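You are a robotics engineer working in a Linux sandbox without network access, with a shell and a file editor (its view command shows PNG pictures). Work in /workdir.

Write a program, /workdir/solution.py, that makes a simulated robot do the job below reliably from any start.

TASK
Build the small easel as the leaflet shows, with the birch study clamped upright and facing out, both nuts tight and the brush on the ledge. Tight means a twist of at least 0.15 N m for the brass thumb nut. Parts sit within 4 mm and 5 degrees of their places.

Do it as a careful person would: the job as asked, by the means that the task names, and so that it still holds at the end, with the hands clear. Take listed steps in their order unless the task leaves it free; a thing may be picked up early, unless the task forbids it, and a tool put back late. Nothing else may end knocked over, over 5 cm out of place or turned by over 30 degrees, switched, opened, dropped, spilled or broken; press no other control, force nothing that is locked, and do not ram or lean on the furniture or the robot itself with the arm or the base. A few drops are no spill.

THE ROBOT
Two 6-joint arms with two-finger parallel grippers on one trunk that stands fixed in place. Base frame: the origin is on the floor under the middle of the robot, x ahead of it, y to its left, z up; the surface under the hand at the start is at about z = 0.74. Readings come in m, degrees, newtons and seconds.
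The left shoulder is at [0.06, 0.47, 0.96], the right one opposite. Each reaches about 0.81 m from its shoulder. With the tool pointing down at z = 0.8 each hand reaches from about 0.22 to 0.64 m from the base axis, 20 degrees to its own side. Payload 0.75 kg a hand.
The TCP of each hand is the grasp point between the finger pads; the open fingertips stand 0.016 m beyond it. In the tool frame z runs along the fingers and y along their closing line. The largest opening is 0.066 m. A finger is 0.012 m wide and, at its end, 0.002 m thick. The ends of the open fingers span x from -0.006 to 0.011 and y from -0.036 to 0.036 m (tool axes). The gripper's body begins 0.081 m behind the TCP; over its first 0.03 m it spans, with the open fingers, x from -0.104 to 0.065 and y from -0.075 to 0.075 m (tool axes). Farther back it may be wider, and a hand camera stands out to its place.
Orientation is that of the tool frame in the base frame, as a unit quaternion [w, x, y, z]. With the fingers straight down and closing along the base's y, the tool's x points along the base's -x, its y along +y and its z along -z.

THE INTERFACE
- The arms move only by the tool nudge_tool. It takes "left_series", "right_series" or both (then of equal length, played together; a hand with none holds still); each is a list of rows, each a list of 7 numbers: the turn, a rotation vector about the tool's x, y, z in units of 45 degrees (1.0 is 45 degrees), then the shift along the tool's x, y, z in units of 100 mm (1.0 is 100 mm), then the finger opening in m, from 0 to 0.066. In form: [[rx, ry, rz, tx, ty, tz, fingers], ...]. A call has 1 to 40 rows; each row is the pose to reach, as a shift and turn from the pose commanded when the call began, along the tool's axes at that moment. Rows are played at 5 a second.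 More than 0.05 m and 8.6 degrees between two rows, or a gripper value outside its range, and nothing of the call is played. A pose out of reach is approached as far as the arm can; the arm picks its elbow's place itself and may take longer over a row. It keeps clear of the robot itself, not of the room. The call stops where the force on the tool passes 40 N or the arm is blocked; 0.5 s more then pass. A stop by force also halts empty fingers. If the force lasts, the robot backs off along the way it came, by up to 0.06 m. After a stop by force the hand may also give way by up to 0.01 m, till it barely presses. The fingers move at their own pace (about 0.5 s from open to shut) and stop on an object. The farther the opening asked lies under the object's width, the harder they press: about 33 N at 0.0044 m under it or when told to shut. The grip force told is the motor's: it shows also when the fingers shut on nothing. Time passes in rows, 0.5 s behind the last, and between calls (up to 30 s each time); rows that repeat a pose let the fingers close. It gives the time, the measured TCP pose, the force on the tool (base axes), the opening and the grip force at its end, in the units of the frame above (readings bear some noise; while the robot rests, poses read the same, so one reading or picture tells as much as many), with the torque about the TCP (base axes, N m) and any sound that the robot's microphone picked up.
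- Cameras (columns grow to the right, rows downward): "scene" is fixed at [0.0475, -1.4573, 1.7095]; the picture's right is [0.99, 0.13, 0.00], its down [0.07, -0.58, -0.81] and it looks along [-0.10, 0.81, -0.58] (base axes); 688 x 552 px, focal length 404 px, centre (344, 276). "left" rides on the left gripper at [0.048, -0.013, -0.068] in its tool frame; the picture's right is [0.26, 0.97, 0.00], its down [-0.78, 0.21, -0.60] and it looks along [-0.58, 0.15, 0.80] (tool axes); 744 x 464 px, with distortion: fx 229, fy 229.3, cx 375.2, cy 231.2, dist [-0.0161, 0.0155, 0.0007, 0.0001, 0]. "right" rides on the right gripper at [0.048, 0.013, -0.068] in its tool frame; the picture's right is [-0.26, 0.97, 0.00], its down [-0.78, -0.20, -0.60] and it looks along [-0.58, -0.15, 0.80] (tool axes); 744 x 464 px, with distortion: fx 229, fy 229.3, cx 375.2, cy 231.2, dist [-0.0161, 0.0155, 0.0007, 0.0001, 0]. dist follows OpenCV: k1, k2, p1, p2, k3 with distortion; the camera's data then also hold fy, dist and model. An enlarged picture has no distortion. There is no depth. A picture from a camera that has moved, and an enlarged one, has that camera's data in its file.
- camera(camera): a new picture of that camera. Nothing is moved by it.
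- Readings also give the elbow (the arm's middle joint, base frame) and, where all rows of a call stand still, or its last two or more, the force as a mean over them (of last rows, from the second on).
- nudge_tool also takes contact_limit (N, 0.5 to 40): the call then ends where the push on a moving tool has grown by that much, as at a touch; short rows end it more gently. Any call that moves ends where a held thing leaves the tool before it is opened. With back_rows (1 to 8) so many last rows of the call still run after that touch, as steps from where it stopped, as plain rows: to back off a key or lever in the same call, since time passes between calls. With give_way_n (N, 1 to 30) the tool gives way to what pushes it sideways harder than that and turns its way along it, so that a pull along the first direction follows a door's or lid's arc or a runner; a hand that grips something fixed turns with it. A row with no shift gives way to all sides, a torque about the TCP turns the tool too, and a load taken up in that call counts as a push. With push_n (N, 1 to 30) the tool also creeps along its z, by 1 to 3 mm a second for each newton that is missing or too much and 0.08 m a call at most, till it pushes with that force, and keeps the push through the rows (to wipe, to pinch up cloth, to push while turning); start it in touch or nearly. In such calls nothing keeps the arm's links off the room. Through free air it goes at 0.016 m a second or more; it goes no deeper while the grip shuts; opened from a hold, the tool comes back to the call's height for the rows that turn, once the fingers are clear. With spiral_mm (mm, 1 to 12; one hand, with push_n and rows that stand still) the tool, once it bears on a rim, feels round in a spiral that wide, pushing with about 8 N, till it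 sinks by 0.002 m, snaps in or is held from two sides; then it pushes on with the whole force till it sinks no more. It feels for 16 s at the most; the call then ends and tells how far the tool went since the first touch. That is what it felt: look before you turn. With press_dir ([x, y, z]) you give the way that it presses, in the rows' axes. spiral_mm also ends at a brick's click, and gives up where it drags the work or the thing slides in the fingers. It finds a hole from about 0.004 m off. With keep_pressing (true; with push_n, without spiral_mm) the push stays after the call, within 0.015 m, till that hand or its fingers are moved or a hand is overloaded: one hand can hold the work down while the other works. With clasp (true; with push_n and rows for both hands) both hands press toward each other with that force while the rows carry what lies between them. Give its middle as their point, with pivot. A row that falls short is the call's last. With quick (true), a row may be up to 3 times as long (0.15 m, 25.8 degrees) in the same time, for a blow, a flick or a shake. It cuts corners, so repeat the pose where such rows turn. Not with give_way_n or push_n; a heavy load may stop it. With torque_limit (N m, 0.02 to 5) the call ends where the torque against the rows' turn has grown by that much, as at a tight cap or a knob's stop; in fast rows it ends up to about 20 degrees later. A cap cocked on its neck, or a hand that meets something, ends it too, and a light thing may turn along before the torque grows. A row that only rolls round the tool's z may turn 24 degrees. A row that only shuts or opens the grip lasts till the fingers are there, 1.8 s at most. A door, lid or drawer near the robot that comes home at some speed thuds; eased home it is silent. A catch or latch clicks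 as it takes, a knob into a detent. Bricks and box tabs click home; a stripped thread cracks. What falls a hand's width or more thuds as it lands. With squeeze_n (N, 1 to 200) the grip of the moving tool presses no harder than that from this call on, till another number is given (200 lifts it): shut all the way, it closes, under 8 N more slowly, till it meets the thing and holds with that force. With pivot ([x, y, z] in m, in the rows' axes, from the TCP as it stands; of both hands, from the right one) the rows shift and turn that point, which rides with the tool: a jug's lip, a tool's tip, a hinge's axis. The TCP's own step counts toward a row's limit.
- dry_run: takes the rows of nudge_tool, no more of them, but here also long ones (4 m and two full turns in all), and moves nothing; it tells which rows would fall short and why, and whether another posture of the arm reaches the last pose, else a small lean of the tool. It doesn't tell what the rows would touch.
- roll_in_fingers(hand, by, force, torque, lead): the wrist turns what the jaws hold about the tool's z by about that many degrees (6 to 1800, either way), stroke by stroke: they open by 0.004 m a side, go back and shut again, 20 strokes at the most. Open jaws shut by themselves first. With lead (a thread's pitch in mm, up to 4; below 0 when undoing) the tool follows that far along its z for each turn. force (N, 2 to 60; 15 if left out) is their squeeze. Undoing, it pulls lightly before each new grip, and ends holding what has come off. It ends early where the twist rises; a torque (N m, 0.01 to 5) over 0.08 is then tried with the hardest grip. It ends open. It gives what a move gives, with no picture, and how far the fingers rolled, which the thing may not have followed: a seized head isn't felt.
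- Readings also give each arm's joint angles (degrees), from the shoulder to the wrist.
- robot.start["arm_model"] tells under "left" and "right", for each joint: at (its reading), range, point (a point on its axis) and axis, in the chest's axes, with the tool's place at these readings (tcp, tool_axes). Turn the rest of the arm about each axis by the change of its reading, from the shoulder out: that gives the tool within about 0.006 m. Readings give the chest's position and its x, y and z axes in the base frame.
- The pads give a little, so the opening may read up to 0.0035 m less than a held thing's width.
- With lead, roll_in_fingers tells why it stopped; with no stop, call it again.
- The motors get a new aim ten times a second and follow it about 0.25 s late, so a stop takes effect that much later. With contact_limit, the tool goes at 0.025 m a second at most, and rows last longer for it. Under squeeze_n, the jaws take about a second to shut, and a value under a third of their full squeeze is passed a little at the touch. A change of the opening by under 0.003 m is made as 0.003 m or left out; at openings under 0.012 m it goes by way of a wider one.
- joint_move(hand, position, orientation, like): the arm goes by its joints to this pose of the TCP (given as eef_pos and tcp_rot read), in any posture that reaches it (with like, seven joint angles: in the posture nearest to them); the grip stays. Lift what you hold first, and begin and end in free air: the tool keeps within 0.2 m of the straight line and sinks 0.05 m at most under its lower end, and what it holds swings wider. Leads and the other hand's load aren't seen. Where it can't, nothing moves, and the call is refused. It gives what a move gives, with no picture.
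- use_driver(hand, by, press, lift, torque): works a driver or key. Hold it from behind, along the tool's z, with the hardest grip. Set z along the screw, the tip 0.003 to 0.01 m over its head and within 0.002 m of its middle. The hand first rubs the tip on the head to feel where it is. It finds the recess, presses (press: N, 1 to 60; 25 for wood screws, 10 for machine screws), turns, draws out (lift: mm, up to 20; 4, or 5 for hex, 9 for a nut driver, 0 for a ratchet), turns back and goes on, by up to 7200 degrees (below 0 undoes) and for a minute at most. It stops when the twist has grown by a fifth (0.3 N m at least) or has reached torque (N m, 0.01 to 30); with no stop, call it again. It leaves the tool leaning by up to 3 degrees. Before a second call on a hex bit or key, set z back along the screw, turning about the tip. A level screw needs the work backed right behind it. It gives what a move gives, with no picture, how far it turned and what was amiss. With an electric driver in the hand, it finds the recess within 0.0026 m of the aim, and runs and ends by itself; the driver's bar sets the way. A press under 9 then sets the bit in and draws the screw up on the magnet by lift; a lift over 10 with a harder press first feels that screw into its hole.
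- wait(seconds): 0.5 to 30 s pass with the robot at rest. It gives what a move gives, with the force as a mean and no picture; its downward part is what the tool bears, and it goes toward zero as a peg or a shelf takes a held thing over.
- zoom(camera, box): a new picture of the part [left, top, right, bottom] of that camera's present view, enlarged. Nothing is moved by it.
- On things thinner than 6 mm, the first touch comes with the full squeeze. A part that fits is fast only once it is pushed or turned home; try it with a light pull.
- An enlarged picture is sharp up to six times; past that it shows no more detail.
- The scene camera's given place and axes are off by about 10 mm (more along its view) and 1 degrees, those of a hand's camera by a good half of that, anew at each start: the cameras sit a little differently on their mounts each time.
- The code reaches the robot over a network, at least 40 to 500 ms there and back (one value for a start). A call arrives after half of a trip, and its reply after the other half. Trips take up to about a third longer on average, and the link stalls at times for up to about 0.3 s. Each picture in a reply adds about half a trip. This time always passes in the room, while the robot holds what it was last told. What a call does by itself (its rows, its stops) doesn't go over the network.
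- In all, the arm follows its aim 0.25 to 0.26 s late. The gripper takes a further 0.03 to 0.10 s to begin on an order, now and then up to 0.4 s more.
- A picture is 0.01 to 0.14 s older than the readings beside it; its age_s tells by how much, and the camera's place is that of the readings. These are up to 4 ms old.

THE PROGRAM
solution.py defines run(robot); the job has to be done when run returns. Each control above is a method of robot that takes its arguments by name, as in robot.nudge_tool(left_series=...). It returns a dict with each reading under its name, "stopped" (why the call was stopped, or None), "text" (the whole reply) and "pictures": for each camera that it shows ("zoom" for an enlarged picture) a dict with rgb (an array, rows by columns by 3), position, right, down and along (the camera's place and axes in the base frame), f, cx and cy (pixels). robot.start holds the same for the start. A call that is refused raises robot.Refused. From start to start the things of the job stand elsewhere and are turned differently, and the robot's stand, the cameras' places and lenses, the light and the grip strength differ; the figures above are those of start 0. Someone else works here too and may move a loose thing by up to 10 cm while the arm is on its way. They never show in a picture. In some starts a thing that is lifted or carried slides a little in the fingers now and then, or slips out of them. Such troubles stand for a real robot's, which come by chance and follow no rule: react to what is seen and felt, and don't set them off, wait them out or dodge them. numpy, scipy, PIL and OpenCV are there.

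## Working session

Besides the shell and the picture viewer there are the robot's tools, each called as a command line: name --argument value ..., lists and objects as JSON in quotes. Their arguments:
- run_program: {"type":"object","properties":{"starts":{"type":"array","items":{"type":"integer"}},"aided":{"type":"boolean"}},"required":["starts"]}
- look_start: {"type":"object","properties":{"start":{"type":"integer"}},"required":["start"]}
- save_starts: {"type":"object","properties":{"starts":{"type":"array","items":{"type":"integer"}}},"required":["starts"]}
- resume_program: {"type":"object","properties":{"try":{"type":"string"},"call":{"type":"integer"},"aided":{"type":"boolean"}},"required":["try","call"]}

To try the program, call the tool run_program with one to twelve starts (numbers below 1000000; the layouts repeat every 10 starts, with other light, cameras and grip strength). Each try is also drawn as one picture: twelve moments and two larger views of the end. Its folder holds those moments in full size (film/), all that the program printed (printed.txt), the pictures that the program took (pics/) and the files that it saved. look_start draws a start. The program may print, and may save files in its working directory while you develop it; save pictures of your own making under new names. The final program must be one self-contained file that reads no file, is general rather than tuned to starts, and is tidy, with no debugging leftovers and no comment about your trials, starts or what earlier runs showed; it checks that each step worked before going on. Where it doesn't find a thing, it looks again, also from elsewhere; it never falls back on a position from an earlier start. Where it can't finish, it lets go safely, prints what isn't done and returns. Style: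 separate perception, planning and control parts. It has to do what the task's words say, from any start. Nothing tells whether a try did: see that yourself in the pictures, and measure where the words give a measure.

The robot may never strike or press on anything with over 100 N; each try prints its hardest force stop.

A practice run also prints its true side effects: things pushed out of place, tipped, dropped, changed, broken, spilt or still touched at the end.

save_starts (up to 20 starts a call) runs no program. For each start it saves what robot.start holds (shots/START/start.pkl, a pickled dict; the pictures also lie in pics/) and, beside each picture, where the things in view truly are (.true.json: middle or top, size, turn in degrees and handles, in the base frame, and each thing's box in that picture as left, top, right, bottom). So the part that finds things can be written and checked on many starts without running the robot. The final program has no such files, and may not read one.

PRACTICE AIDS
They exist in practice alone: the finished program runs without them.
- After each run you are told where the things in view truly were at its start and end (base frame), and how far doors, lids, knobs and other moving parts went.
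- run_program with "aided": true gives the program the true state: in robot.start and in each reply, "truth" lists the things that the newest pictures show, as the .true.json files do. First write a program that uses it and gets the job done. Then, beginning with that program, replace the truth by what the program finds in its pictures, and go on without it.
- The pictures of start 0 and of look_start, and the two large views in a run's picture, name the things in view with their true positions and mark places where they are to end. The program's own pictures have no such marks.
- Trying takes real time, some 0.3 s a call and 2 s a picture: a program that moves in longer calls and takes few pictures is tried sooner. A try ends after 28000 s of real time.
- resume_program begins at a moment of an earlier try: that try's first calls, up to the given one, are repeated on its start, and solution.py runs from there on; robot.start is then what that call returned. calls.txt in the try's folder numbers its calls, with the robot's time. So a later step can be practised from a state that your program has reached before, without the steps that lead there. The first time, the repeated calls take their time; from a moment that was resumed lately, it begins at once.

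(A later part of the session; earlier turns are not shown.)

run_program --starts '[180,181,182,183,184,185,186,187,188,189,196,198]'

```text
start 180: the program ran to its end; ended at 2513 s after 1283 calls; force stops 0; side effects: none; picture: runs/048_start180/film.png
truly, at the start (base frame, m): easel upright middle [0.475, 0.051, 0.759], turned -92.0 degrees; easel upright middle [0.485, 0.109, 0.759], turned -88.0 degrees; easel mast middle [0.465, 0.157, 0.759], turned -89.0 degrees; easel ledge middle [0.463, -0.33, 0.761], turned -179.0 degrees; birch study middle [0.625, -0.375, 0.813], turned -90.0 degrees; easel clamp block middle [0.565, -0.442, 0.763], turned 113.0 degrees; easel head rail middle [0.46, 0.212, 0.758], turned -1.0 degrees; sable brush middle [0.345, -0.12, 0.765], turned -112.0 degrees; brass thumb nut middle [0.629, 0.217, 0.759], turned -128.0 degrees; brass thumb nut middle [0.621, 0.068, 0.759], turned -179.0 degrees; easel base middle [0.507, -0.12, 0.774], turned -90.0 degrees; easel work board middle [0.49, -0.12, 0.759], turned -90.0 degrees; folded painting t-shirt middle [0.47, 0.415, 0.771], turned -89.0 degrees; folded painting t-shirt middle [0.48, 0.419, 0.75], turned -91.0 degrees
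truly, at the end (base frame, m): easel upright middle [0.5, -0.05, 0.878], turned -90.0 degrees; easel upright middle [0.477, 0.081, 0.76], turned -174.0 degrees; easel mast middle [0.465, 0.157, 0.759], turned -89.0 degrees; easel ledge middle [0.463, -0.33, 0.761], turned -179.0 degrees; birch study middle [0.625, -0.375, 0.813], turned -90.0 degrees; easel clamp block middle [0.565, -0.442, 0.763], turned 113.0 degrees; easel head rail middle [0.46, 0.212, 0.758], turned -1.0 degrees; sable brush middle [0.345, -0.12, 0.765], turned -107.0 degrees; brass thumb nut middle [0.629, 0.217, 0.759], turned -128.0 degrees; brass thumb nut middle [0.348, 0.012, 0.759], turned 97.0 degrees; folded painting t-shirt middle [0.47, 0.415, 0.771], turned -89.0 degrees; folded painting t-shirt middle [0.48, 0.419, 0.75], turned -91.0 degrees
Trying again: the left arm was stopped on its way
Trying again: there is no way to handle the upright 2
Trying again: the upright 2 does not show from the hand
Trying again: the upright 2 cannot be lined up
Trying again: the upright 2 cannot be lined up
Trying again: the upright 2 does not go down
Trying again: the upright 2 cannot be lined up
Trying again: the upright 2 does not go down
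Trying again: the upright 2 cannot be lined up
Trying again: the upright 2 does not go down
Trying again: the upright 2 does not go down
Trying again: the upright 2 cannot be lined up
Trying again: the right arm cannot reach that far
Trying again: the upright 2 cannot be lined up
Not done: the upright 2 is not fitted
Trying again: the upright 2 has moved
Not in place or not tight: upright 2, ledge, mast, study, clamp, rail, brush, nut 1, nut 2
calls 1283 clock 2513.1 real 2896 cpu 210

start 181: the program ran to its end; ended at 1641 s after 960 calls; force stops 0; side effects: none; picture: runs/048_start181/film.png
truly, at the start (base frame, m): easel upright middle [0.425, 0.101, 0.759], turned -92.0 degrees; easel upright middle [0.435, 0.159, 0.759], turned -88.0 degrees; easel mast middle [0.415, 0.207, 0.759], turned -89.0 degrees; easel ledge middle [0.444, -0.265, 0.761], turned -177.0 degrees; birch study middle [0.575, -0.325, 0.813], turned -90.0 degrees; easel clamp block middle [0.432, -0.358, 0.763], turned 95.0 degrees; easel head rail middle [0.376, 0.279, 0.758], turned -6.0 degrees; sable brush middle [0.295, -0.07, 0.765], turned -110.0 degrees; brass thumb nut middle [0.602, 0.033, 0.759], turned -106.0 degrees; brass thumb nut middle [0.625, 0.13, 0.752], turned -89.0 degrees; easel base middle [0.457, -0.07, 0.774], turned -90.0 degrees; easel work board middle [0.44, -0.07, 0.759], turned -90.0 degrees; folded painting t-shirt middle [0.42, 0.465, 0.771], turned -89.0 degrees
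truly, at the end (base frame, m): easel upright middle [0.447, -0.14, 0.878], turned 89.0 degrees; easel upright middle [0.449, -0.001, 0.878], turned -91.0 degrees; easel mast middle [0.45, -0.071, 0.887], turned -91.0 degrees; easel ledge middle [0.419, -0.07, 0.807], turned -90.0 degrees; birch study middle [0.432, -0.07, 0.872], turned -90.0 degrees; easel clamp block middle [0.461, -0.071, 0.934], turned -91.0 degrees; easel head rail middle [0.468, -0.071, 0.972], turned -91.0 degrees; sable brush middle [0.404, -0.072, 0.819], turned 1.0 degrees; brass thumb nut middle [0.472, -0.001, 0.987], turned -134.0 degrees; brass thumb nut middle [0.471, -0.14, 0.987], turned -63.0 degrees; folded painting t-shirt middle [0.42, 0.465, 0.771], turned -89.0 degrees; folded painting t-shirt middle [0.43, 0.469, 0.75], turned -91.0 degrees; blue ringed brush middle [0.62, -0.512, 0.761], turned -90.0 degrees
Trying again: the clamp did not come up
Trying again: the clamp is not where it was
calls 960 clock 1640.7 real 2261 cpu 109

start 182: the program ran to its end; ended at 1512 s after 918 calls; force stops 0; side effects: none; picture: runs/048_start182/film.png
truly, at the start (base frame, m): easel upright middle [0.475, 0.101, 0.759], turned -92.0 degrees; easel upright middle [0.485, 0.159, 0.759], turned -88.0 degrees; easel mast middle [0.465, 0.207, 0.759], turned -89.0 degrees; easel ledge middle [0.352, -0.338, 0.761], turned -102.0 degrees; birch study middle [0.625, -0.325, 0.813], turned -90.0 degrees; easel clamp block middle [0.493, -0.419, 0.763], turned -13.0 degrees; easel head rail middle [0.46, 0.262, 0.758], turned -1.0 degrees; sable brush middle [0.345, -0.07, 0.765], turned -94.0 degrees; brass thumb nut middle [0.372, 0.046, 0.759], turned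 -84.0 degrees; brass thumb nut middle [0.673, 0.243, 0.752], turned 85.0 degrees; easel base middle [0.507, -0.07, 0.774], turned -90.0 degrees; easel work board middle [0.49, -0.07, 0.759], turned -90.0 degrees; folded painting t-shirt middle [0.47, 0.465, 0.771], turned -89.0 degrees; folded painting t-shirt middle [0.48, 0.469, 0.75], turned -91.0 degrees
truly, at the end (base frame, m): easel upright middle [0.5, 0.0, 0.878], turned -91.0 degrees; easel upright middle [0.498, -0.139, 0.878], turned 89.0 degrees; easel mast middle [0.501, -0.07, 0.887], turned -91.0 degrees; easel ledge middle [0.469, -0.07, 0.807], turned -91.0 degrees; birch study middle [0.483, -0.069, 0.871], turned -91.0 degrees; easel clamp block middle [0.511, -0.07, 0.934], turned 89.0 degrees; easel head rail middle [0.519, -0.071, 0.972], turned 89.0 degrees; sable brush middle [0.454, -0.07, 0.819], turned -1.0 degrees; brass thumb nut middle [0.523, -0.001, 0.987], turned -177.0 degrees; brass thumb nut middle [0.521, -0.139, 0.987], turned -79.0 degrees; folded painting t-shirt middle [0.47, 0.465, 0.771], turned -89.0 degrees; folded painting t-shirt middle [0.48, 0.469, 0.75], turned -91.0 degrees
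Trying again: the left arm was stopped on its way
calls 918 clock 1511.8 real 2080 cpu 89

start 183: the program ran to its end; ended at 1702 s after 964 calls; force stops 0; side effects: none; picture: runs/048_start183/film.png
truly, at the start (base frame, m): easel upright middle [0.475, 0.151, 0.759], turned -92.0 degrees; easel upright middle [0.485, 0.209, 0.759], turned -88.0 degrees; easel mast middle [0.465, 0.257, 0.759], turned -89.0 degrees; easel ledge middle [0.407, -0.23, 0.761], turned -21.0 degrees; birch study middle [0.625, -0.275, 0.813], turned -90.0 degrees; easel clamp block middle [0.384, -0.393, 0.759], turned -35.0 degrees; easel head rail middle [0.46, 0.312, 0.758], turned -1.0 degrees; sable brush middle [0.345, -0.02, 0.765], turned -107.0 degrees; brass thumb nut middle [0.656, 0.227, 0.759], turned -164.0 degrees; brass thumb nut middle [0.655, 0.118, 0.759], turned 71.0 degrees; easel base middle [0.507, -0.02, 0.774], turned -90.0 degrees; easel work board middle [0.49, -0.02, 0.759], turned -90.0 degrees; folded painting t-shirt middle [0.47, 0.515, 0.771], turned -89.0 degrees
truly, at the end (base frame, m): easel upright middle [0.504, 0.049, 0.878], turned -91.0 degrees; easel upright middle [0.501, -0.089, 0.878], turned 89.0 degrees; easel mast middle [0.505, -0.02, 0.887], turned -91.0 degrees; easel ledge middle [0.472, -0.02, 0.807], turned -91.0 degrees; birch study middle [0.487, -0.02, 0.871], turned -91.0 degrees; easel clamp block middle [0.515, -0.02, 0.934], turned 89.0 degrees; easel head rail middle [0.524, -0.02, 0.972], turned 89.0 degrees; sable brush middle [0.458, -0.018, 0.819], turned -1.0 degrees; brass thumb nut middle [0.525, -0.088, 0.987], turned -142.0 degrees; brass thumb nut middle [0.527, 0.049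, 0.987], turned 151.0 degrees; folded painting t-shirt middle [0.47, 0.515, 0.771], turned -89.0 degrees; folded painting t-shirt middle [0.48, 0.519, 0.75], turned -91.0 degrees
calls 964 clock 1702.1 real 2411 cpu 106

start 184: the program ran to its end; ended at 1957 s after 842 calls; force stops 0; side effects: none; picture: runs/048_start184/film.png
truly, at the start (base frame, m): easel upright middle [0.475, 0.151, 0.759], turned -92.0 degrees; easel upright middle [0.485, 0.209, 0.759], turned -88.0 degrees; easel mast middle [0.465, 0.257, 0.759], turned -89.0 degrees; easel ledge middle [0.337, -0.31, 0.761], turned -93.0 degrees; birch study middle [0.625, -0.275, 0.813], turned -90.0 degrees; easel clamp block middle [0.572, -0.311, 0.763], turned 15.0 degrees; easel head rail middle [0.443, 0.327, 0.758], turned 178.0 degrees; sable brush middle [0.345, -0.02, 0.765], turned -106.0 degrees; brass thumb nut middle [0.634, 0.204, 0.759], turned -67.0 degrees; brass thumb nut middle [0.661, 0.132, 0.759], turned 148.0 degrees; easel base middle [0.507, -0.02, 0.774], turned -90.0 degrees; easel work board middle [0.49, -0.02, 0.759], turned -90.0 degrees; folded painting t-shirt middle [0.47, 0.515, 0.771], turned -89.0 degrees; folded painting t-shirt middle [0.48, 0.519, 0.75], turned -91.0 degrees
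truly, at the end (base frame, m): easel upright middle [0.501, -0.09, 0.878], turned 91.0 degrees; easel upright middle [0.5, 0.05, 0.878], turned -89.0 degrees; easel mast middle [0.465, 0.257, 0.759], turned -89.0 degrees; easel ledge middle [0.47, -0.02, 0.8], turned 91.0 degrees; birch study middle [0.625, -0.275, 0.813], turned -90.0 degrees; easel clamp block middle [0.572, -0.311, 0.763], turned 15.0 degrees; easel head rail middle [0.443, 0.327, 0.758], turned 178.0 degrees; sable brush middle [0.345, -0.02, 0.765], turned -115.0 degrees; brass thumb nut middle [0.634, 0.204, 0.759], turned -67.0 degrees; brass thumb nut middle [0.661, 0.132, 0.759], turned 148.0 degrees; folded painting t-shirt middle [0.47, 0.515, 0.771], turned -89.0 degrees; folded painting t-shirt middle [0.48, 0.519, 0.75], turned -91.0 degrees
Trying again: the right arm was stopped on its way
Trying again: the right arm was stopped on its way
Trying again: cannot find: ledge
Trying again: cannot find: ledge
Trying again: cannot find: ledge
Trying again: the ledge is not seen in the fingers
Trying again: the ledge is not seen in the fingers
Trying again: the ledge is not seen in the fingers
Trying again: the right arm has no free way
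Trying again: the right arm has no free way
Trying again: the ledge is not seen in the fingers
Trying again: the ledge is not seen in the fingers
Trying again: the ledge is not where it was
Not done: cannot find: ledge
Not in place or not tight: ledge, mast, study, clamp, rail, brush, nut 1, nut 2
calls 842 clock 1956.6 real 2720 cpu 648

start 185: the program ran to its end; ended at 1548 s after 908 calls; force stops 0; side effects: none; picture: runs/048_start185/film.png
truly, at the start (base frame, m): easel upright middle [0.425, 0.051, 0.759], turned -92.0 degrees; easel upright middle [0.435, 0.109, 0.759], turned -88.0 degrees; easel mast middle [0.415, 0.157, 0.759], turned -89.0 degrees; easel ledge middle [0.405, -0.334, 0.761], turned 1.0 degrees; birch study middle [0.575, -0.375, 0.813], turned -90.0 degrees; easel clamp block middle [0.339, -0.421, 0.763], turned 13.0 degrees; easel head rail middle [0.476, 0.202, 0.758], turned 178.0 degrees; sable brush middle [0.295, -0.12, 0.765], turned -104.0 degrees; brass thumb nut middle [0.582, 0.014, 0.759], turned 165.0 degrees; brass thumb nut middle [0.325, 0.214, 0.759], turned 86.0 degrees; folded painting t-shirt middle [0.42, 0.415, 0.771], turned -89.0 degrees; easel base middle [0.458, -0.12, 0.774], turned -90.0 degrees; folded painting t-shirt middle [0.43, 0.42, 0.75], turned -91.0 degrees; easel work board middle [0.44, -0.12, 0.759], turned -90.0 degrees
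truly, at the end (base frame, m): easel upright middle [0.451, -0.191, 0.878], turned -90.0 degrees; easel upright middle [0.45, -0.051, 0.878], turned -91.0 degrees; easel mast middle [0.454, -0.121, 0.887], turned 90.0 degrees; easel ledge middle [0.422, -0.121, 0.807], turned -90.0 degrees; birch study middle [0.434, -0.12, 0.872], turned -90.0 degrees; easel clamp block middle [0.464, -0.121, 0.934], turned 90.0 degrees; easel head rail middle [0.472, -0.121, 0.972], turned 90.0 degrees; sable brush middle [0.407, -0.122, 0.819], turned 0.0 degrees; brass thumb nut middle [0.473, -0.051, 0.987], turned 90.0 degrees; brass thumb nut middle [0.474, -0.191, 0.987], turned 96.0 degrees; folded painting t-shirt middle [0.42, 0.415, 0.771], turned -89.0 degrees; folded painting t-shirt middle [0.43, 0.42, 0.75], turned -91.0 degrees; easel base middle [0.458, -0.121, 0.774], turned -90.0 degrees
Trying again: the mast is not where it was
Trying again: the clamp did not come up
calls 908 clock 1547.5 real 2118 cpu 77

start 186: the program ran to its end; ended at 1643 s after 959 calls; force stops 0; side effects: none; picture: runs/048_start186/film.png
truly, at the start (base frame, m): easel upright middle [0.525, 0.151, 0.759], turned -92.0 degrees; easel upright middle [0.535, 0.209, 0.759], turned -88.0 degrees; easel mast middle [0.515, 0.257, 0.759], turned -89.0 degrees; easel ledge middle [0.523, -0.238, 0.761], turned 158.0 degrees; birch study middle [0.675, -0.275, 0.813], turned -90.0 degrees; easel clamp block middle [0.443, -0.383, 0.759], turned -15.0 degrees; easel head rail middle [0.569, 0.347, 0.758], turned 178.0 degrees; sable brush middle [0.395, -0.02, 0.765], turned -105.0 degrees; brass thumb nut middle [0.697, 0.331, 0.759], turned -173.0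 degrees; brass thumb nut middle [0.416, 0.34, 0.759], turned 169.0 degrees; easel base middle [0.558, -0.02, 0.774], turned -90.0 degrees; easel work board middle [0.54, -0.02, 0.759], turned -90.0 degrees
truly, at the end (base frame, m): easel upright middle [0.547, -0.091, 0.878], turned 88.0 degrees; easel upright middle [0.551, 0.048, 0.878], turned -92.0 degrees; easel mast middle [0.551, -0.022, 0.887], turned -92.0 degrees; easel ledge middle [0.519, -0.021, 0.807], turned -92.0 degrees; birch study middle [0.534, -0.023, 0.871], turned -92.0 degrees; easel clamp block middle [0.562, -0.022, 0.934], turned -92.0 degrees; easel head rail middle [0.57, -0.023, 0.972], turned 88.0 degrees; sable brush middle [0.505, -0.019, 0.819], turned -18.0 degrees; brass thumb nut middle [0.571, -0.092, 0.987], turned -116.0 degrees; brass thumb nut middle [0.575, 0.047, 0.987], turned -135.0 degrees; folded painting t-shirt middle [0.52, 0.516, 0.771], turned -89.0 degrees; folded painting t-shirt middle [0.53, 0.52, 0.75], turned -91.0 degrees
Trying again: the upright 1 cannot be lined up
calls 959 clock 1642.9 real 2353 cpu 103

start 187: the program ran to its end; ended at 1619 s after 821 calls; force stops 0; side effects: none; picture: runs/048_start187/film.png
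truly, at the start (base frame, m): easel upright middle [0.425, 0.101, 0.759], turned -92.0 degrees; easel upright middle [0.435, 0.159, 0.759], turned -88.0 degrees; easel mast middle [0.415, 0.207, 0.759], turned -89.0 degrees; easel ledge middle [0.405, -0.284, 0.761], turned 1.0 degrees; birch study middle [0.575, -0.325, 0.813], turned -90.0 degrees; easel clamp block middle [0.347, -0.451, 0.761], turned 67.0 degrees; easel head rail middle [0.41, 0.262, 0.758], turned -1.0 degrees; sable brush middle [0.295, -0.07, 0.765], turned -107.0 degrees; brass thumb nut middle [0.607, 0.179, 0.759], turned 5.0 degrees; brass thumb nut middle [0.627, -0.096, 0.752], turned -88.0 degrees; easel base middle [0.458, -0.07, 0.774], turned -90.0 degrees; folded painting t-shirt middle [0.42, 0.465, 0.771], turned -89.0 degrees; easel work board middle [0.44, -0.07, 0.759], turned -90.0 degrees; folded painting t-shirt middle [0.43, 0.47, 0.75], turned -91.0 degrees
truly, at the end (base frame, m): easel upright middle [0.449, -0.002, 0.878], turned -91.0 degrees; easel upright middle [0.447, -0.141, 0.878], turned 89.0 degrees; easel mast middle [0.45, -0.072, 0.887], turned -91.0 degrees; easel ledge middle [0.418, -0.071, 0.807], turned -91.0 degrees; birch study middle [0.432, -0.073, 0.871], turned -91.0 degrees; easel clamp block middle [0.46, -0.071, 0.934], turned -91.0 degrees; easel head rail middle [0.468, -0.073, 0.972], turned 89.0 degrees; sable brush middle [0.403, -0.071, 0.819], turned -1.0 degrees; brass thumb nut middle [0.473, -0.002, 0.987], turned 86.0 degrees; brass thumb nut middle [0.47, -0.141, 0.987], turned -170.0 degrees; folded painting t-shirt middle [0.42, 0.465, 0.771], turned -89.0 degrees; folded painting t-shirt middle [0.43, 0.47, 0.75], turned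 -91.0 degrees; blue ringed brush middle [0.62, -0.512, 0.761], turned -90.0 degrees; red ringed brush middle [0.62, -0.543, 0.761], turned -90.0 degrees
calls 821 clock 1619.1 real 2211 cpu 103

start 188: the program ran to its end; ended at 1646 s after 902 calls; force stops 0; side effects: none; picture: runs/048_start188/film.png
truly, at the start (base frame, m): easel upright middle [0.475, 0.151, 0.759], turned -92.0 degrees; easel upright middle [0.485, 0.209, 0.759], turned -88.0 degrees; easel mast middle [0.465, 0.257, 0.759], turned -89.0 degrees; easel ledge middle [0.405, -0.228, 0.761], turned -17.0 degrees; birch study middle [0.625, -0.275, 0.813], turned -90.0 degrees; easel clamp block middle [0.519, -0.344, 0.763], turned 127.0 degrees; easel head rail middle [0.45, 0.332, 0.758], turned -162.0 degrees; sable brush middle [0.345, -0.02, 0.765], turned -107.0 degrees; brass thumb nut middle [0.659, 0.143, 0.759], turned 126.0 degrees; brass thumb nut middle [0.569, 0.324, 0.759], turned -157.0 degrees; easel base middle [0.507, -0.02, 0.774], turned -90.0 degrees; easel work board middle [0.49, -0.02, 0.759], turned -90.0 degrees; folded painting t-shirt middle [0.47, 0.515, 0.771], turned -89.0 degrees; folded painting t-shirt middle [0.48, 0.519, 0.75], turned -91.0 degrees
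truly, at the end (base frame, m): easel upright middle [0.501, -0.089, 0.878], turned -90.0 degrees; easel upright middle [0.5, 0.05, 0.878], turned -90.0 degrees; easel mast middle [0.503, -0.021, 0.887], turned 90.0 degrees; easel ledge middle [0.471, -0.02, 0.807], turned -90.0 degrees; birch study middle [0.485, -0.021, 0.871], turned -90.0 degrees; easel clamp block middle [0.513, -0.021, 0.934], turned -90.0 degrees; easel head rail middle [0.521, -0.02, 0.972], turned -90.0 degrees; sable brush middle [0.456, -0.021, 0.819], turned 0.0 degrees; brass thumb nut middle [0.524, 0.05, 0.987], turned -157.0 degrees; brass thumb nut middle [0.525, -0.089, 0.987], turned 82.0 degrees; folded painting t-shirt middle [0.47, 0.515, 0.771], turned -89.0 degrees; folded painting t-shirt middle [0.48, 0.519, 0.75], turned -91.0 degrees
Trying again: the upright 2 is not where it was
Trying again: there is no way to handle the upright 2
calls 902 clock 1645.6 real 2240 cpu 109

start 189: the program ran to its end; ended at 1592 s after 809 calls; force stops 0; side effects: none; picture: runs/048_start189/film.png
truly, at the start (base frame, m): easel upright middle [0.425, 0.101, 0.759], turned -92.0 degrees; easel upright middle [0.435, 0.159, 0.759], turned -88.0 degrees; easel mast middle [0.415, 0.207, 0.759], turned -89.0 degrees; easel ledge middle [0.412, -0.246, 0.761], turned -7.0 degrees; birch study middle [0.575, -0.325, 0.813], turned -90.0 degrees; easel clamp block middle [0.311, -0.389, 0.763], turned 147.0 degrees; easel head rail middle [0.41, 0.262, 0.758], turned -1.0 degrees; sable brush middle [0.295, -0.07, 0.765], turned -110.0 degrees; brass thumb nut middle [0.609, 0.08, 0.759], turned 64.0 degrees; brass thumb nut middle [0.582, -0.095, 0.759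], turned 54.0 degrees; easel base middle [0.458, -0.07, 0.774], turned -90.0 degrees; easel work board middle [0.44, -0.07, 0.759], turned -90.0 degrees; folded painting t-shirt middle [0.42, 0.465, 0.771], turned -89.0 degrees; folded painting t-shirt middle [0.43, 0.47, 0.75], turned -91.0 degrees
truly, at the end (base frame, m): easel upright middle [0.448, -0.139, 0.878], turned -92.0 degrees; easel upright middle [0.452, 0.0, 0.878], turned -92.0 degrees; easel mast middle [0.452, -0.07, 0.887], turned 88.0 degrees; easel ledge middle [0.421, -0.069, 0.807], turned -92.0 degrees; birch study middle [0.434, -0.07, 0.872], turned -91.0 degrees; easel clamp block middle [0.463, -0.07, 0.934], turned -92.0 degrees; easel head rail middle [0.472, -0.071, 0.972], turned 88.0 degrees; sable brush middle [0.406, -0.07, 0.819], turned -1.0 degrees; brass thumb nut middle [0.475, -0.001, 0.987], turned -29.0 degrees; brass thumb nut middle [0.472, -0.14, 0.987], turned -143.0 degrees; folded painting t-shirt middle [0.42, 0.465, 0.771], turned -89.0 degrees; folded painting t-shirt middle [0.43, 0.47, 0.75], turned -91.0 degrees
calls 809 clock 1591.9 real 2148 cpu 71

start 196: the program ran to its end; ended at 1672 s after 945 calls; force stops 0; side effects: none; picture: runs/048_start196/film.png
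truly, at the start (base frame, m): easel upright middle [0.525, 0.151, 0.759], turned -92.0 degrees; easel upright middle [0.535, 0.209, 0.759], turned -88.0 degrees; easel mast middle [0.515, 0.257, 0.759], turned -89.0 degrees; easel ledge middle [0.523, -0.238, 0.761], turned 158.0 degrees; birch study middle [0.675, -0.275, 0.813], turned -90.0 degrees; easel clamp block middle [0.443, -0.383, 0.759], turned -15.0 degrees; easel head rail middle [0.569, 0.347, 0.758], turned 177.0 degrees; sable brush middle [0.395, -0.02, 0.765], turned -105.0 degrees; brass thumb nut middle [0.697, 0.331, 0.759], turned -173.0 degrees; brass thumb nut middle [0.416, 0.34, 0.759], turned 169.0 degrees; easel base middle [0.557, -0.02, 0.774], turned -90.0 degrees; easel work board middle [0.54, -0.02, 0.759], turned -90.0 degrees; folded painting t-shirt middle [0.52, 0.515, 0.771], turned -89.0 degrees; folded painting t-shirt middle [0.53, 0.519, 0.75], turned -91.0 degrees
truly, at the end (base frame, m): easel upright middle [0.552, 0.051, 0.878], turned -88.0 degrees; easel upright middle [0.556, -0.088, 0.878], turned 92.0 degrees; easel mast middle [0.556, -0.019, 0.887], turned 92.0 degrees; easel ledge middle [0.524, -0.02, 0.807], turned -88.0 degrees; birch study middle [0.538, -0.018, 0.871], turned -88.0 degrees; easel clamp block middle [0.566, -0.018, 0.934], turned 92.0 degrees; easel head rail middle [0.575, -0.018, 0.972], turned -88.0 degrees; sable brush middle [0.509, -0.02, 0.819], turned 2.0 degrees; brass thumb nut middle [0.579, -0.087, 0.987], turned 8.0 degrees; brass thumb nut middle [0.575, 0.052, 0.987], turned 103.0 degrees; folded painting t-shirt middle [0.52, 0.515, 0.771], turned -89.0 degrees; folded painting t-shirt middle [0.53, 0.519, 0.75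], turned -91.0 degrees
calls 945 clock 1672.3 real 2367 cpu 109

start 198: the program ran to its end; ended at 1570 s after 923 calls; force stops 0; side effects: none; picture: runs/048_start198/film.png
truly, at the start (base frame, m): easel upright middle [0.475, 0.151, 0.759], turned -92.0 degrees; easel upright middle [0.485, 0.209, 0.759], turned -88.0 degrees; easel mast middle [0.465, 0.257, 0.759], turned -89.0 degrees; easel ledge middle [0.405, -0.228, 0.761], turned -17.0 degrees; birch study middle [0.625, -0.275, 0.813], turned -90.0 degrees; easel clamp block middle [0.519, -0.344, 0.763], turned 127.0 degrees; easel head rail middle [0.45, 0.332, 0.758], turned -162.0 degrees; sable brush middle [0.345, -0.02, 0.765], turned -107.0 degrees; brass thumb nut middle [0.659, 0.143, 0.759], turned 126.0 degrees; brass thumb nut middle [0.569, 0.324, 0.759], turned -157.0 degrees; easel base middle [0.508, -0.02, 0.774], turned -90.0 degrees; easel work board middle [0.49, -0.02, 0.759], turned -90.0 degrees; folded painting t-shirt middle [0.47, 0.516, 0.771], turned -89.0 degrees
truly, at the end (base frame, m): easel upright middle [0.499, -0.091, 0.878], turned -90.0 degrees; easel upright middle [0.499, 0.047, 0.878], turned -90.0 degrees; easel mast middle [0.501, -0.022, 0.887], turned -90.0 degrees; easel ledge middle [0.469, -0.022, 0.807], turned -90.0 degrees; birch study middle [0.483, -0.021, 0.871], turned -90.0 degrees; easel clamp block middle [0.511, -0.021, 0.934], turned -90.0 degrees; easel head rail middle [0.52, -0.022, 0.972], turned -90.0 degrees; sable brush middle [0.455, -0.023, 0.819], turned 180.0 degrees; brass thumb nut middle [0.523, 0.047, 0.987], turned 154.0 degrees; brass thumb nut middle [0.522, -0.09, 0.987], turned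 114.0 degrees; folded painting t-shirt middle [0.47, 0.516, 0.771], turned -89.0 degrees; folded painting t-shirt middle [0.48, 0.52, 0.75], turned -91.0 degrees
calls 923 clock 1570.4 real 2215 cpu 106
```

```bash
cd /workdir; grep "TROUBLE\|PLAN\| ! " runs/048_start180/log.txt | sed 's/ \+/ /g; s/\] \[ *-\?[0-9]*\. .*/]/' | cut -d' ' -f2,4- | cut -c1-130 | sed -n 6,42p; echo; grep "TROUBLE\|PLAN\| ! " runs/048_start184/log.txt | sed 's/ \+/ /g; s/\] \[ *-\?[0-9]*\. .*/]/' | cut -d' ' -f2,4- | cut -c1-130 | awk '/ledge/{on=1} on' | head -36; grep "= *brush" runs/048_start186/log.txt | tail -1
```

```text
98 PLAN upright 2 [left,pinch[ -0.9 0.1 105. ] z[ 1. -0. 0.] y[-0. -1. 0.],hand over 0.6]
99 ! nudge_tool heard: thud | stopped in row 10 (left hand): the held thing left the tool; the commanded pose is now the measured 
101 TROUBLE the left arm was stopped on its way
115 PLAN upright 2 None None
117 TROUBLE there is no way to handle the upright 2
118 PLAN upright 2 [right,pinch[ 0. 0. 105.] z[1. 0. 0.] y[-0. -1. 0.],seat 1.3]
125 TROUBLE the upright 2 does not show from the hand
126 PLAN upright 2 [right,pinch[ 0. 0. 125.] z[1. 0. 0.3] y[0. 1. 0.],seat 1.1]
141 PLAN upright 2 [right,pinch[ 5.2 0.9 123.9] z[ 1. -0. 0.2] y[-0. 1. 0.],seat 0.6]
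255 TROUBLE the upright 2 cannot be lined up
260 PLAN upright 2 [right,pinch[ 8.4 -1.9 125.3] z[ 1. -0.1 0.3] y[ 0.1 1. -0. ],seat 4.5]
334 TROUBLE the upright 2 cannot be lined up
339 PLAN upright 2 [right,pinch[ 7.2 -0.4 126.2] z[ 0.9 -0. 0.5] y[ 0.1 1. -0.2],hand over 0.8]
357 PLAN upright 2 [left,pinch[ 4.2 -1.1 184.8] z[ 0.7 -0. -0.7] y[ 0. 1. -0.],hand over 0.5]
373 PLAN upright 2 [right,pinch[ 1.5 1.3 124.8] z[-0. 1. -0.] y[-1. -0. -0.],seat 0.0]
490 TROUBLE the upright 2 does not go down
493 PLAN upright 2 [right,pinch[ 0.5 -0.5 92.8] z[-0. 1. 0.1] y[-1. -0. -0.],hand over 0.9]
513 PLAN upright 2 [left,pinch[ 2.1 -0.4 140.6] z[ 0.7 -0. -0.7] y[-0. -1. -0.],hand over 0.5]
531 PLAN upright 2 [right,pinch[-4.2 -0.8 85.5] z[-1. 0. -0.3] y[-0. -1. -0.],seat 0.0]
584 TROUBLE the upright 2 cannot be lined up
589 PLAN upright 2 [right,pinch[-9.3 0.8 95.6] z[-1. 0.1 -0.1] y[-0.1 -1. 0. ],seat 1.5]
708 TROUBLE the upright 2 does not go down
713 PLAN upright 2 [right,pinch[-7.9 0.2 96.4] z[-1. 0.1 0.2] y[-0.1 -1. 0. ],hand over 1.0]
729 PLAN upright 2 [left,pinch[ 3. 1.2 145.7] z[ 1. -0. -0.] y[-0. -1. 0.],hand over 0.7]
750 PLAN upright 2 [right,pinch[ -3.4 -1. 183. ] z[-1. 0. -0.2] y[-0. -1. 0.],seat 0.0]
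825 TROUBLE the upright 2 cannot be lined up
828 PLAN upright 2 [right,pinch[ -9.6 0.3 186.6] z[-1. 0. -0.1] y[-0. -1. -0.],seat 1.5]
932 TROUBLE the upright 2 does not go down
935 PLAN upright 2 [right,pinch[ -9.3 -0.2 188.4] z[-1. 0. -0.1] y[-0. -1. 0.],seat 3.0]
995 TROUBLE the upright 2 does not go down
998 PLAN upright 2 [right,pinch[ -8. -0.2 186.6] z[-1. 0.1 -0.1] y[-0.1 -1. 0. ],hand over 0.7]
1890 upright 2 [left,pinch[ 3.6 -1.1 105.1] z[1. 0. 0.3] y[-0. 1. -0.],hand over 0.6]
1939 upright 2 [right,pinch[ 2.7 -0.4 149.7] z[-0.2 0. -1. ] y[-0. 1. 0.],seat 0.1]
2062 the upright 2 cannot be lined up
2071 upright 2 [right,pinch[ 4.7 -1.5 160.6] z[-0.1 -0. -1. ] y[ 0.1 1. -0. ],seat 1.8]
2279 the right arm cannot reach that far
2290 upright 2 [right,pinch[ 4.4 -0.6 164.4] z[-0.2 0. -1. ] y[ 0.1 1. -0. ],seat 1.7]

145 PLAN ledge [right,pinch[-13.8 0. 7.5] z[ 0. -0. -1.] y[1. 0. 0.],hand over 2.0]
155 PLAN ledge [right,pinch[-14. 0.1 7.3] z[-0. -0. -1.] y[ 1. 0. -0.],hand over 1.7]
156 ! nudge_tool heard: thud | stopped in row 15 (right hand): the held thing left the tool; the commanded pose is now the measure
158 TROUBLE the right arm was stopped on its way
232 TROUBLE cannot find: ledge
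308 TROUBLE cannot find: ledge
373 TROUBLE cannot find: ledge
405 PLAN ledge [right,pinch[-13.8 35. 7.5] z[ 0. -0.1 1. ] y[-1. 0. 0.],hand over 4.0]
413 PLAN ledge [right,pinch[-13.5 35. 7.8] z[ 0. -0.1 1. ] y[-1. 0. 0.],hand over 2.8]
432 PLAN ledge [left,pinch[-14.3 70.7 4.5] z[ 0. -0.8 -0.6] y[-1. -0. -0.1],seat 1.5]
443 TROUBLE the ledge is not seen in the fingers
452 PLAN ledge [left,pinch[-14.1 70.1 6. ] z[ 0. -0.8 -0.6] y[-1. 0. -0.],hand over 1.6]
472 TROUBLE the ledge is not seen in the fingers
479 PLAN ledge [right,pinch[-13.8 -35.9 7.2] z[ 0. 0.9 -0.4] y[-1. 0. 0.],seat 0.7]
510 TROUBLE the ledge is not seen in the fingers
519 PLAN ledge [right,pinch[-13.9 -35.6 10.9] z[-0.1 0.9 -0.4] y[-1. -0. 0.1],hand over 1.6]
520 TROUBLE the right arm has no free way
529 TROUBLE the ledge is not seen in the fingers
529 PLAN ledge [right,pinch[-13.9 -35.6 10.9] z[-0.1 0.9 -0.4] y[-1. -0. 0.1],hand over 1.8]
530 TROUBLE the right arm has no free way
537 PLAN ledge [right,pinch[-14.5 -36. 14.5] z[-0. 0.9 -0.4] y[-1. 0. 0.],seat 1.8]
556 TROUBLE the ledge is not seen in the fingers
565 TROUBLE the ledge is not seen in the fingers
565 PLAN ledge [right,pinch[-14.4 -37.1 8. ] z[-0. 0.9 -0.4] y[-1. -0. 0.],hand over 1.8]
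581 PLAN ledge [left,pinch[-14.1 33.4 7.7] z[ 0. -0.9 -0.4] y[ 1. 0. -0.],seat 1.0]
682 TROUBLE the ledge is not seen in the fingers
692 PLAN ledge [left,pinch[-14.7 33.6 8.6] z[-0. -0.9 -0.3] y[ 1. -0. -0.],seat 2.5]
740 TROUBLE the ledge is not where it was
838 TROUBLE cannot find: ledge
 959  1643   =  brush [ 1.1 -0.3  1. ] [ 0.3 -0.  -0.1]
```

```bash
cd /workdir && ls && ls runs | tail -15 && wc -l src/*.py
```

```text
backup
dev
pics
runs
shots
solution.py
src
start0
046_start175
046_start176
047_start176
048_start180
048_start181
048_start182
048_start183
048_start184
048_start185
048_start186
048_start187
048_start188
048_start189
048_start196
048_start198
   135 src/a_geometry.py
   133 src/b_shape.py
   185 src/c_parts.py
    82 src/d_linkage.py
   223 src/e_edges.py
   138 src/f_tracker.py
   108 src/g_finder.py
   246 src/h_eyes.py
   166 src/i_space.py
   138 src/j_grasps.py
   415 src/k_planner.py
   194 src/m_arm.py
   215 src/n_skills.py
   111 src/o_seating.py
    78 src/oa_dragging.py
   104 src/ob_screwing.py
   273 src/p_job.py
  2944 total
```

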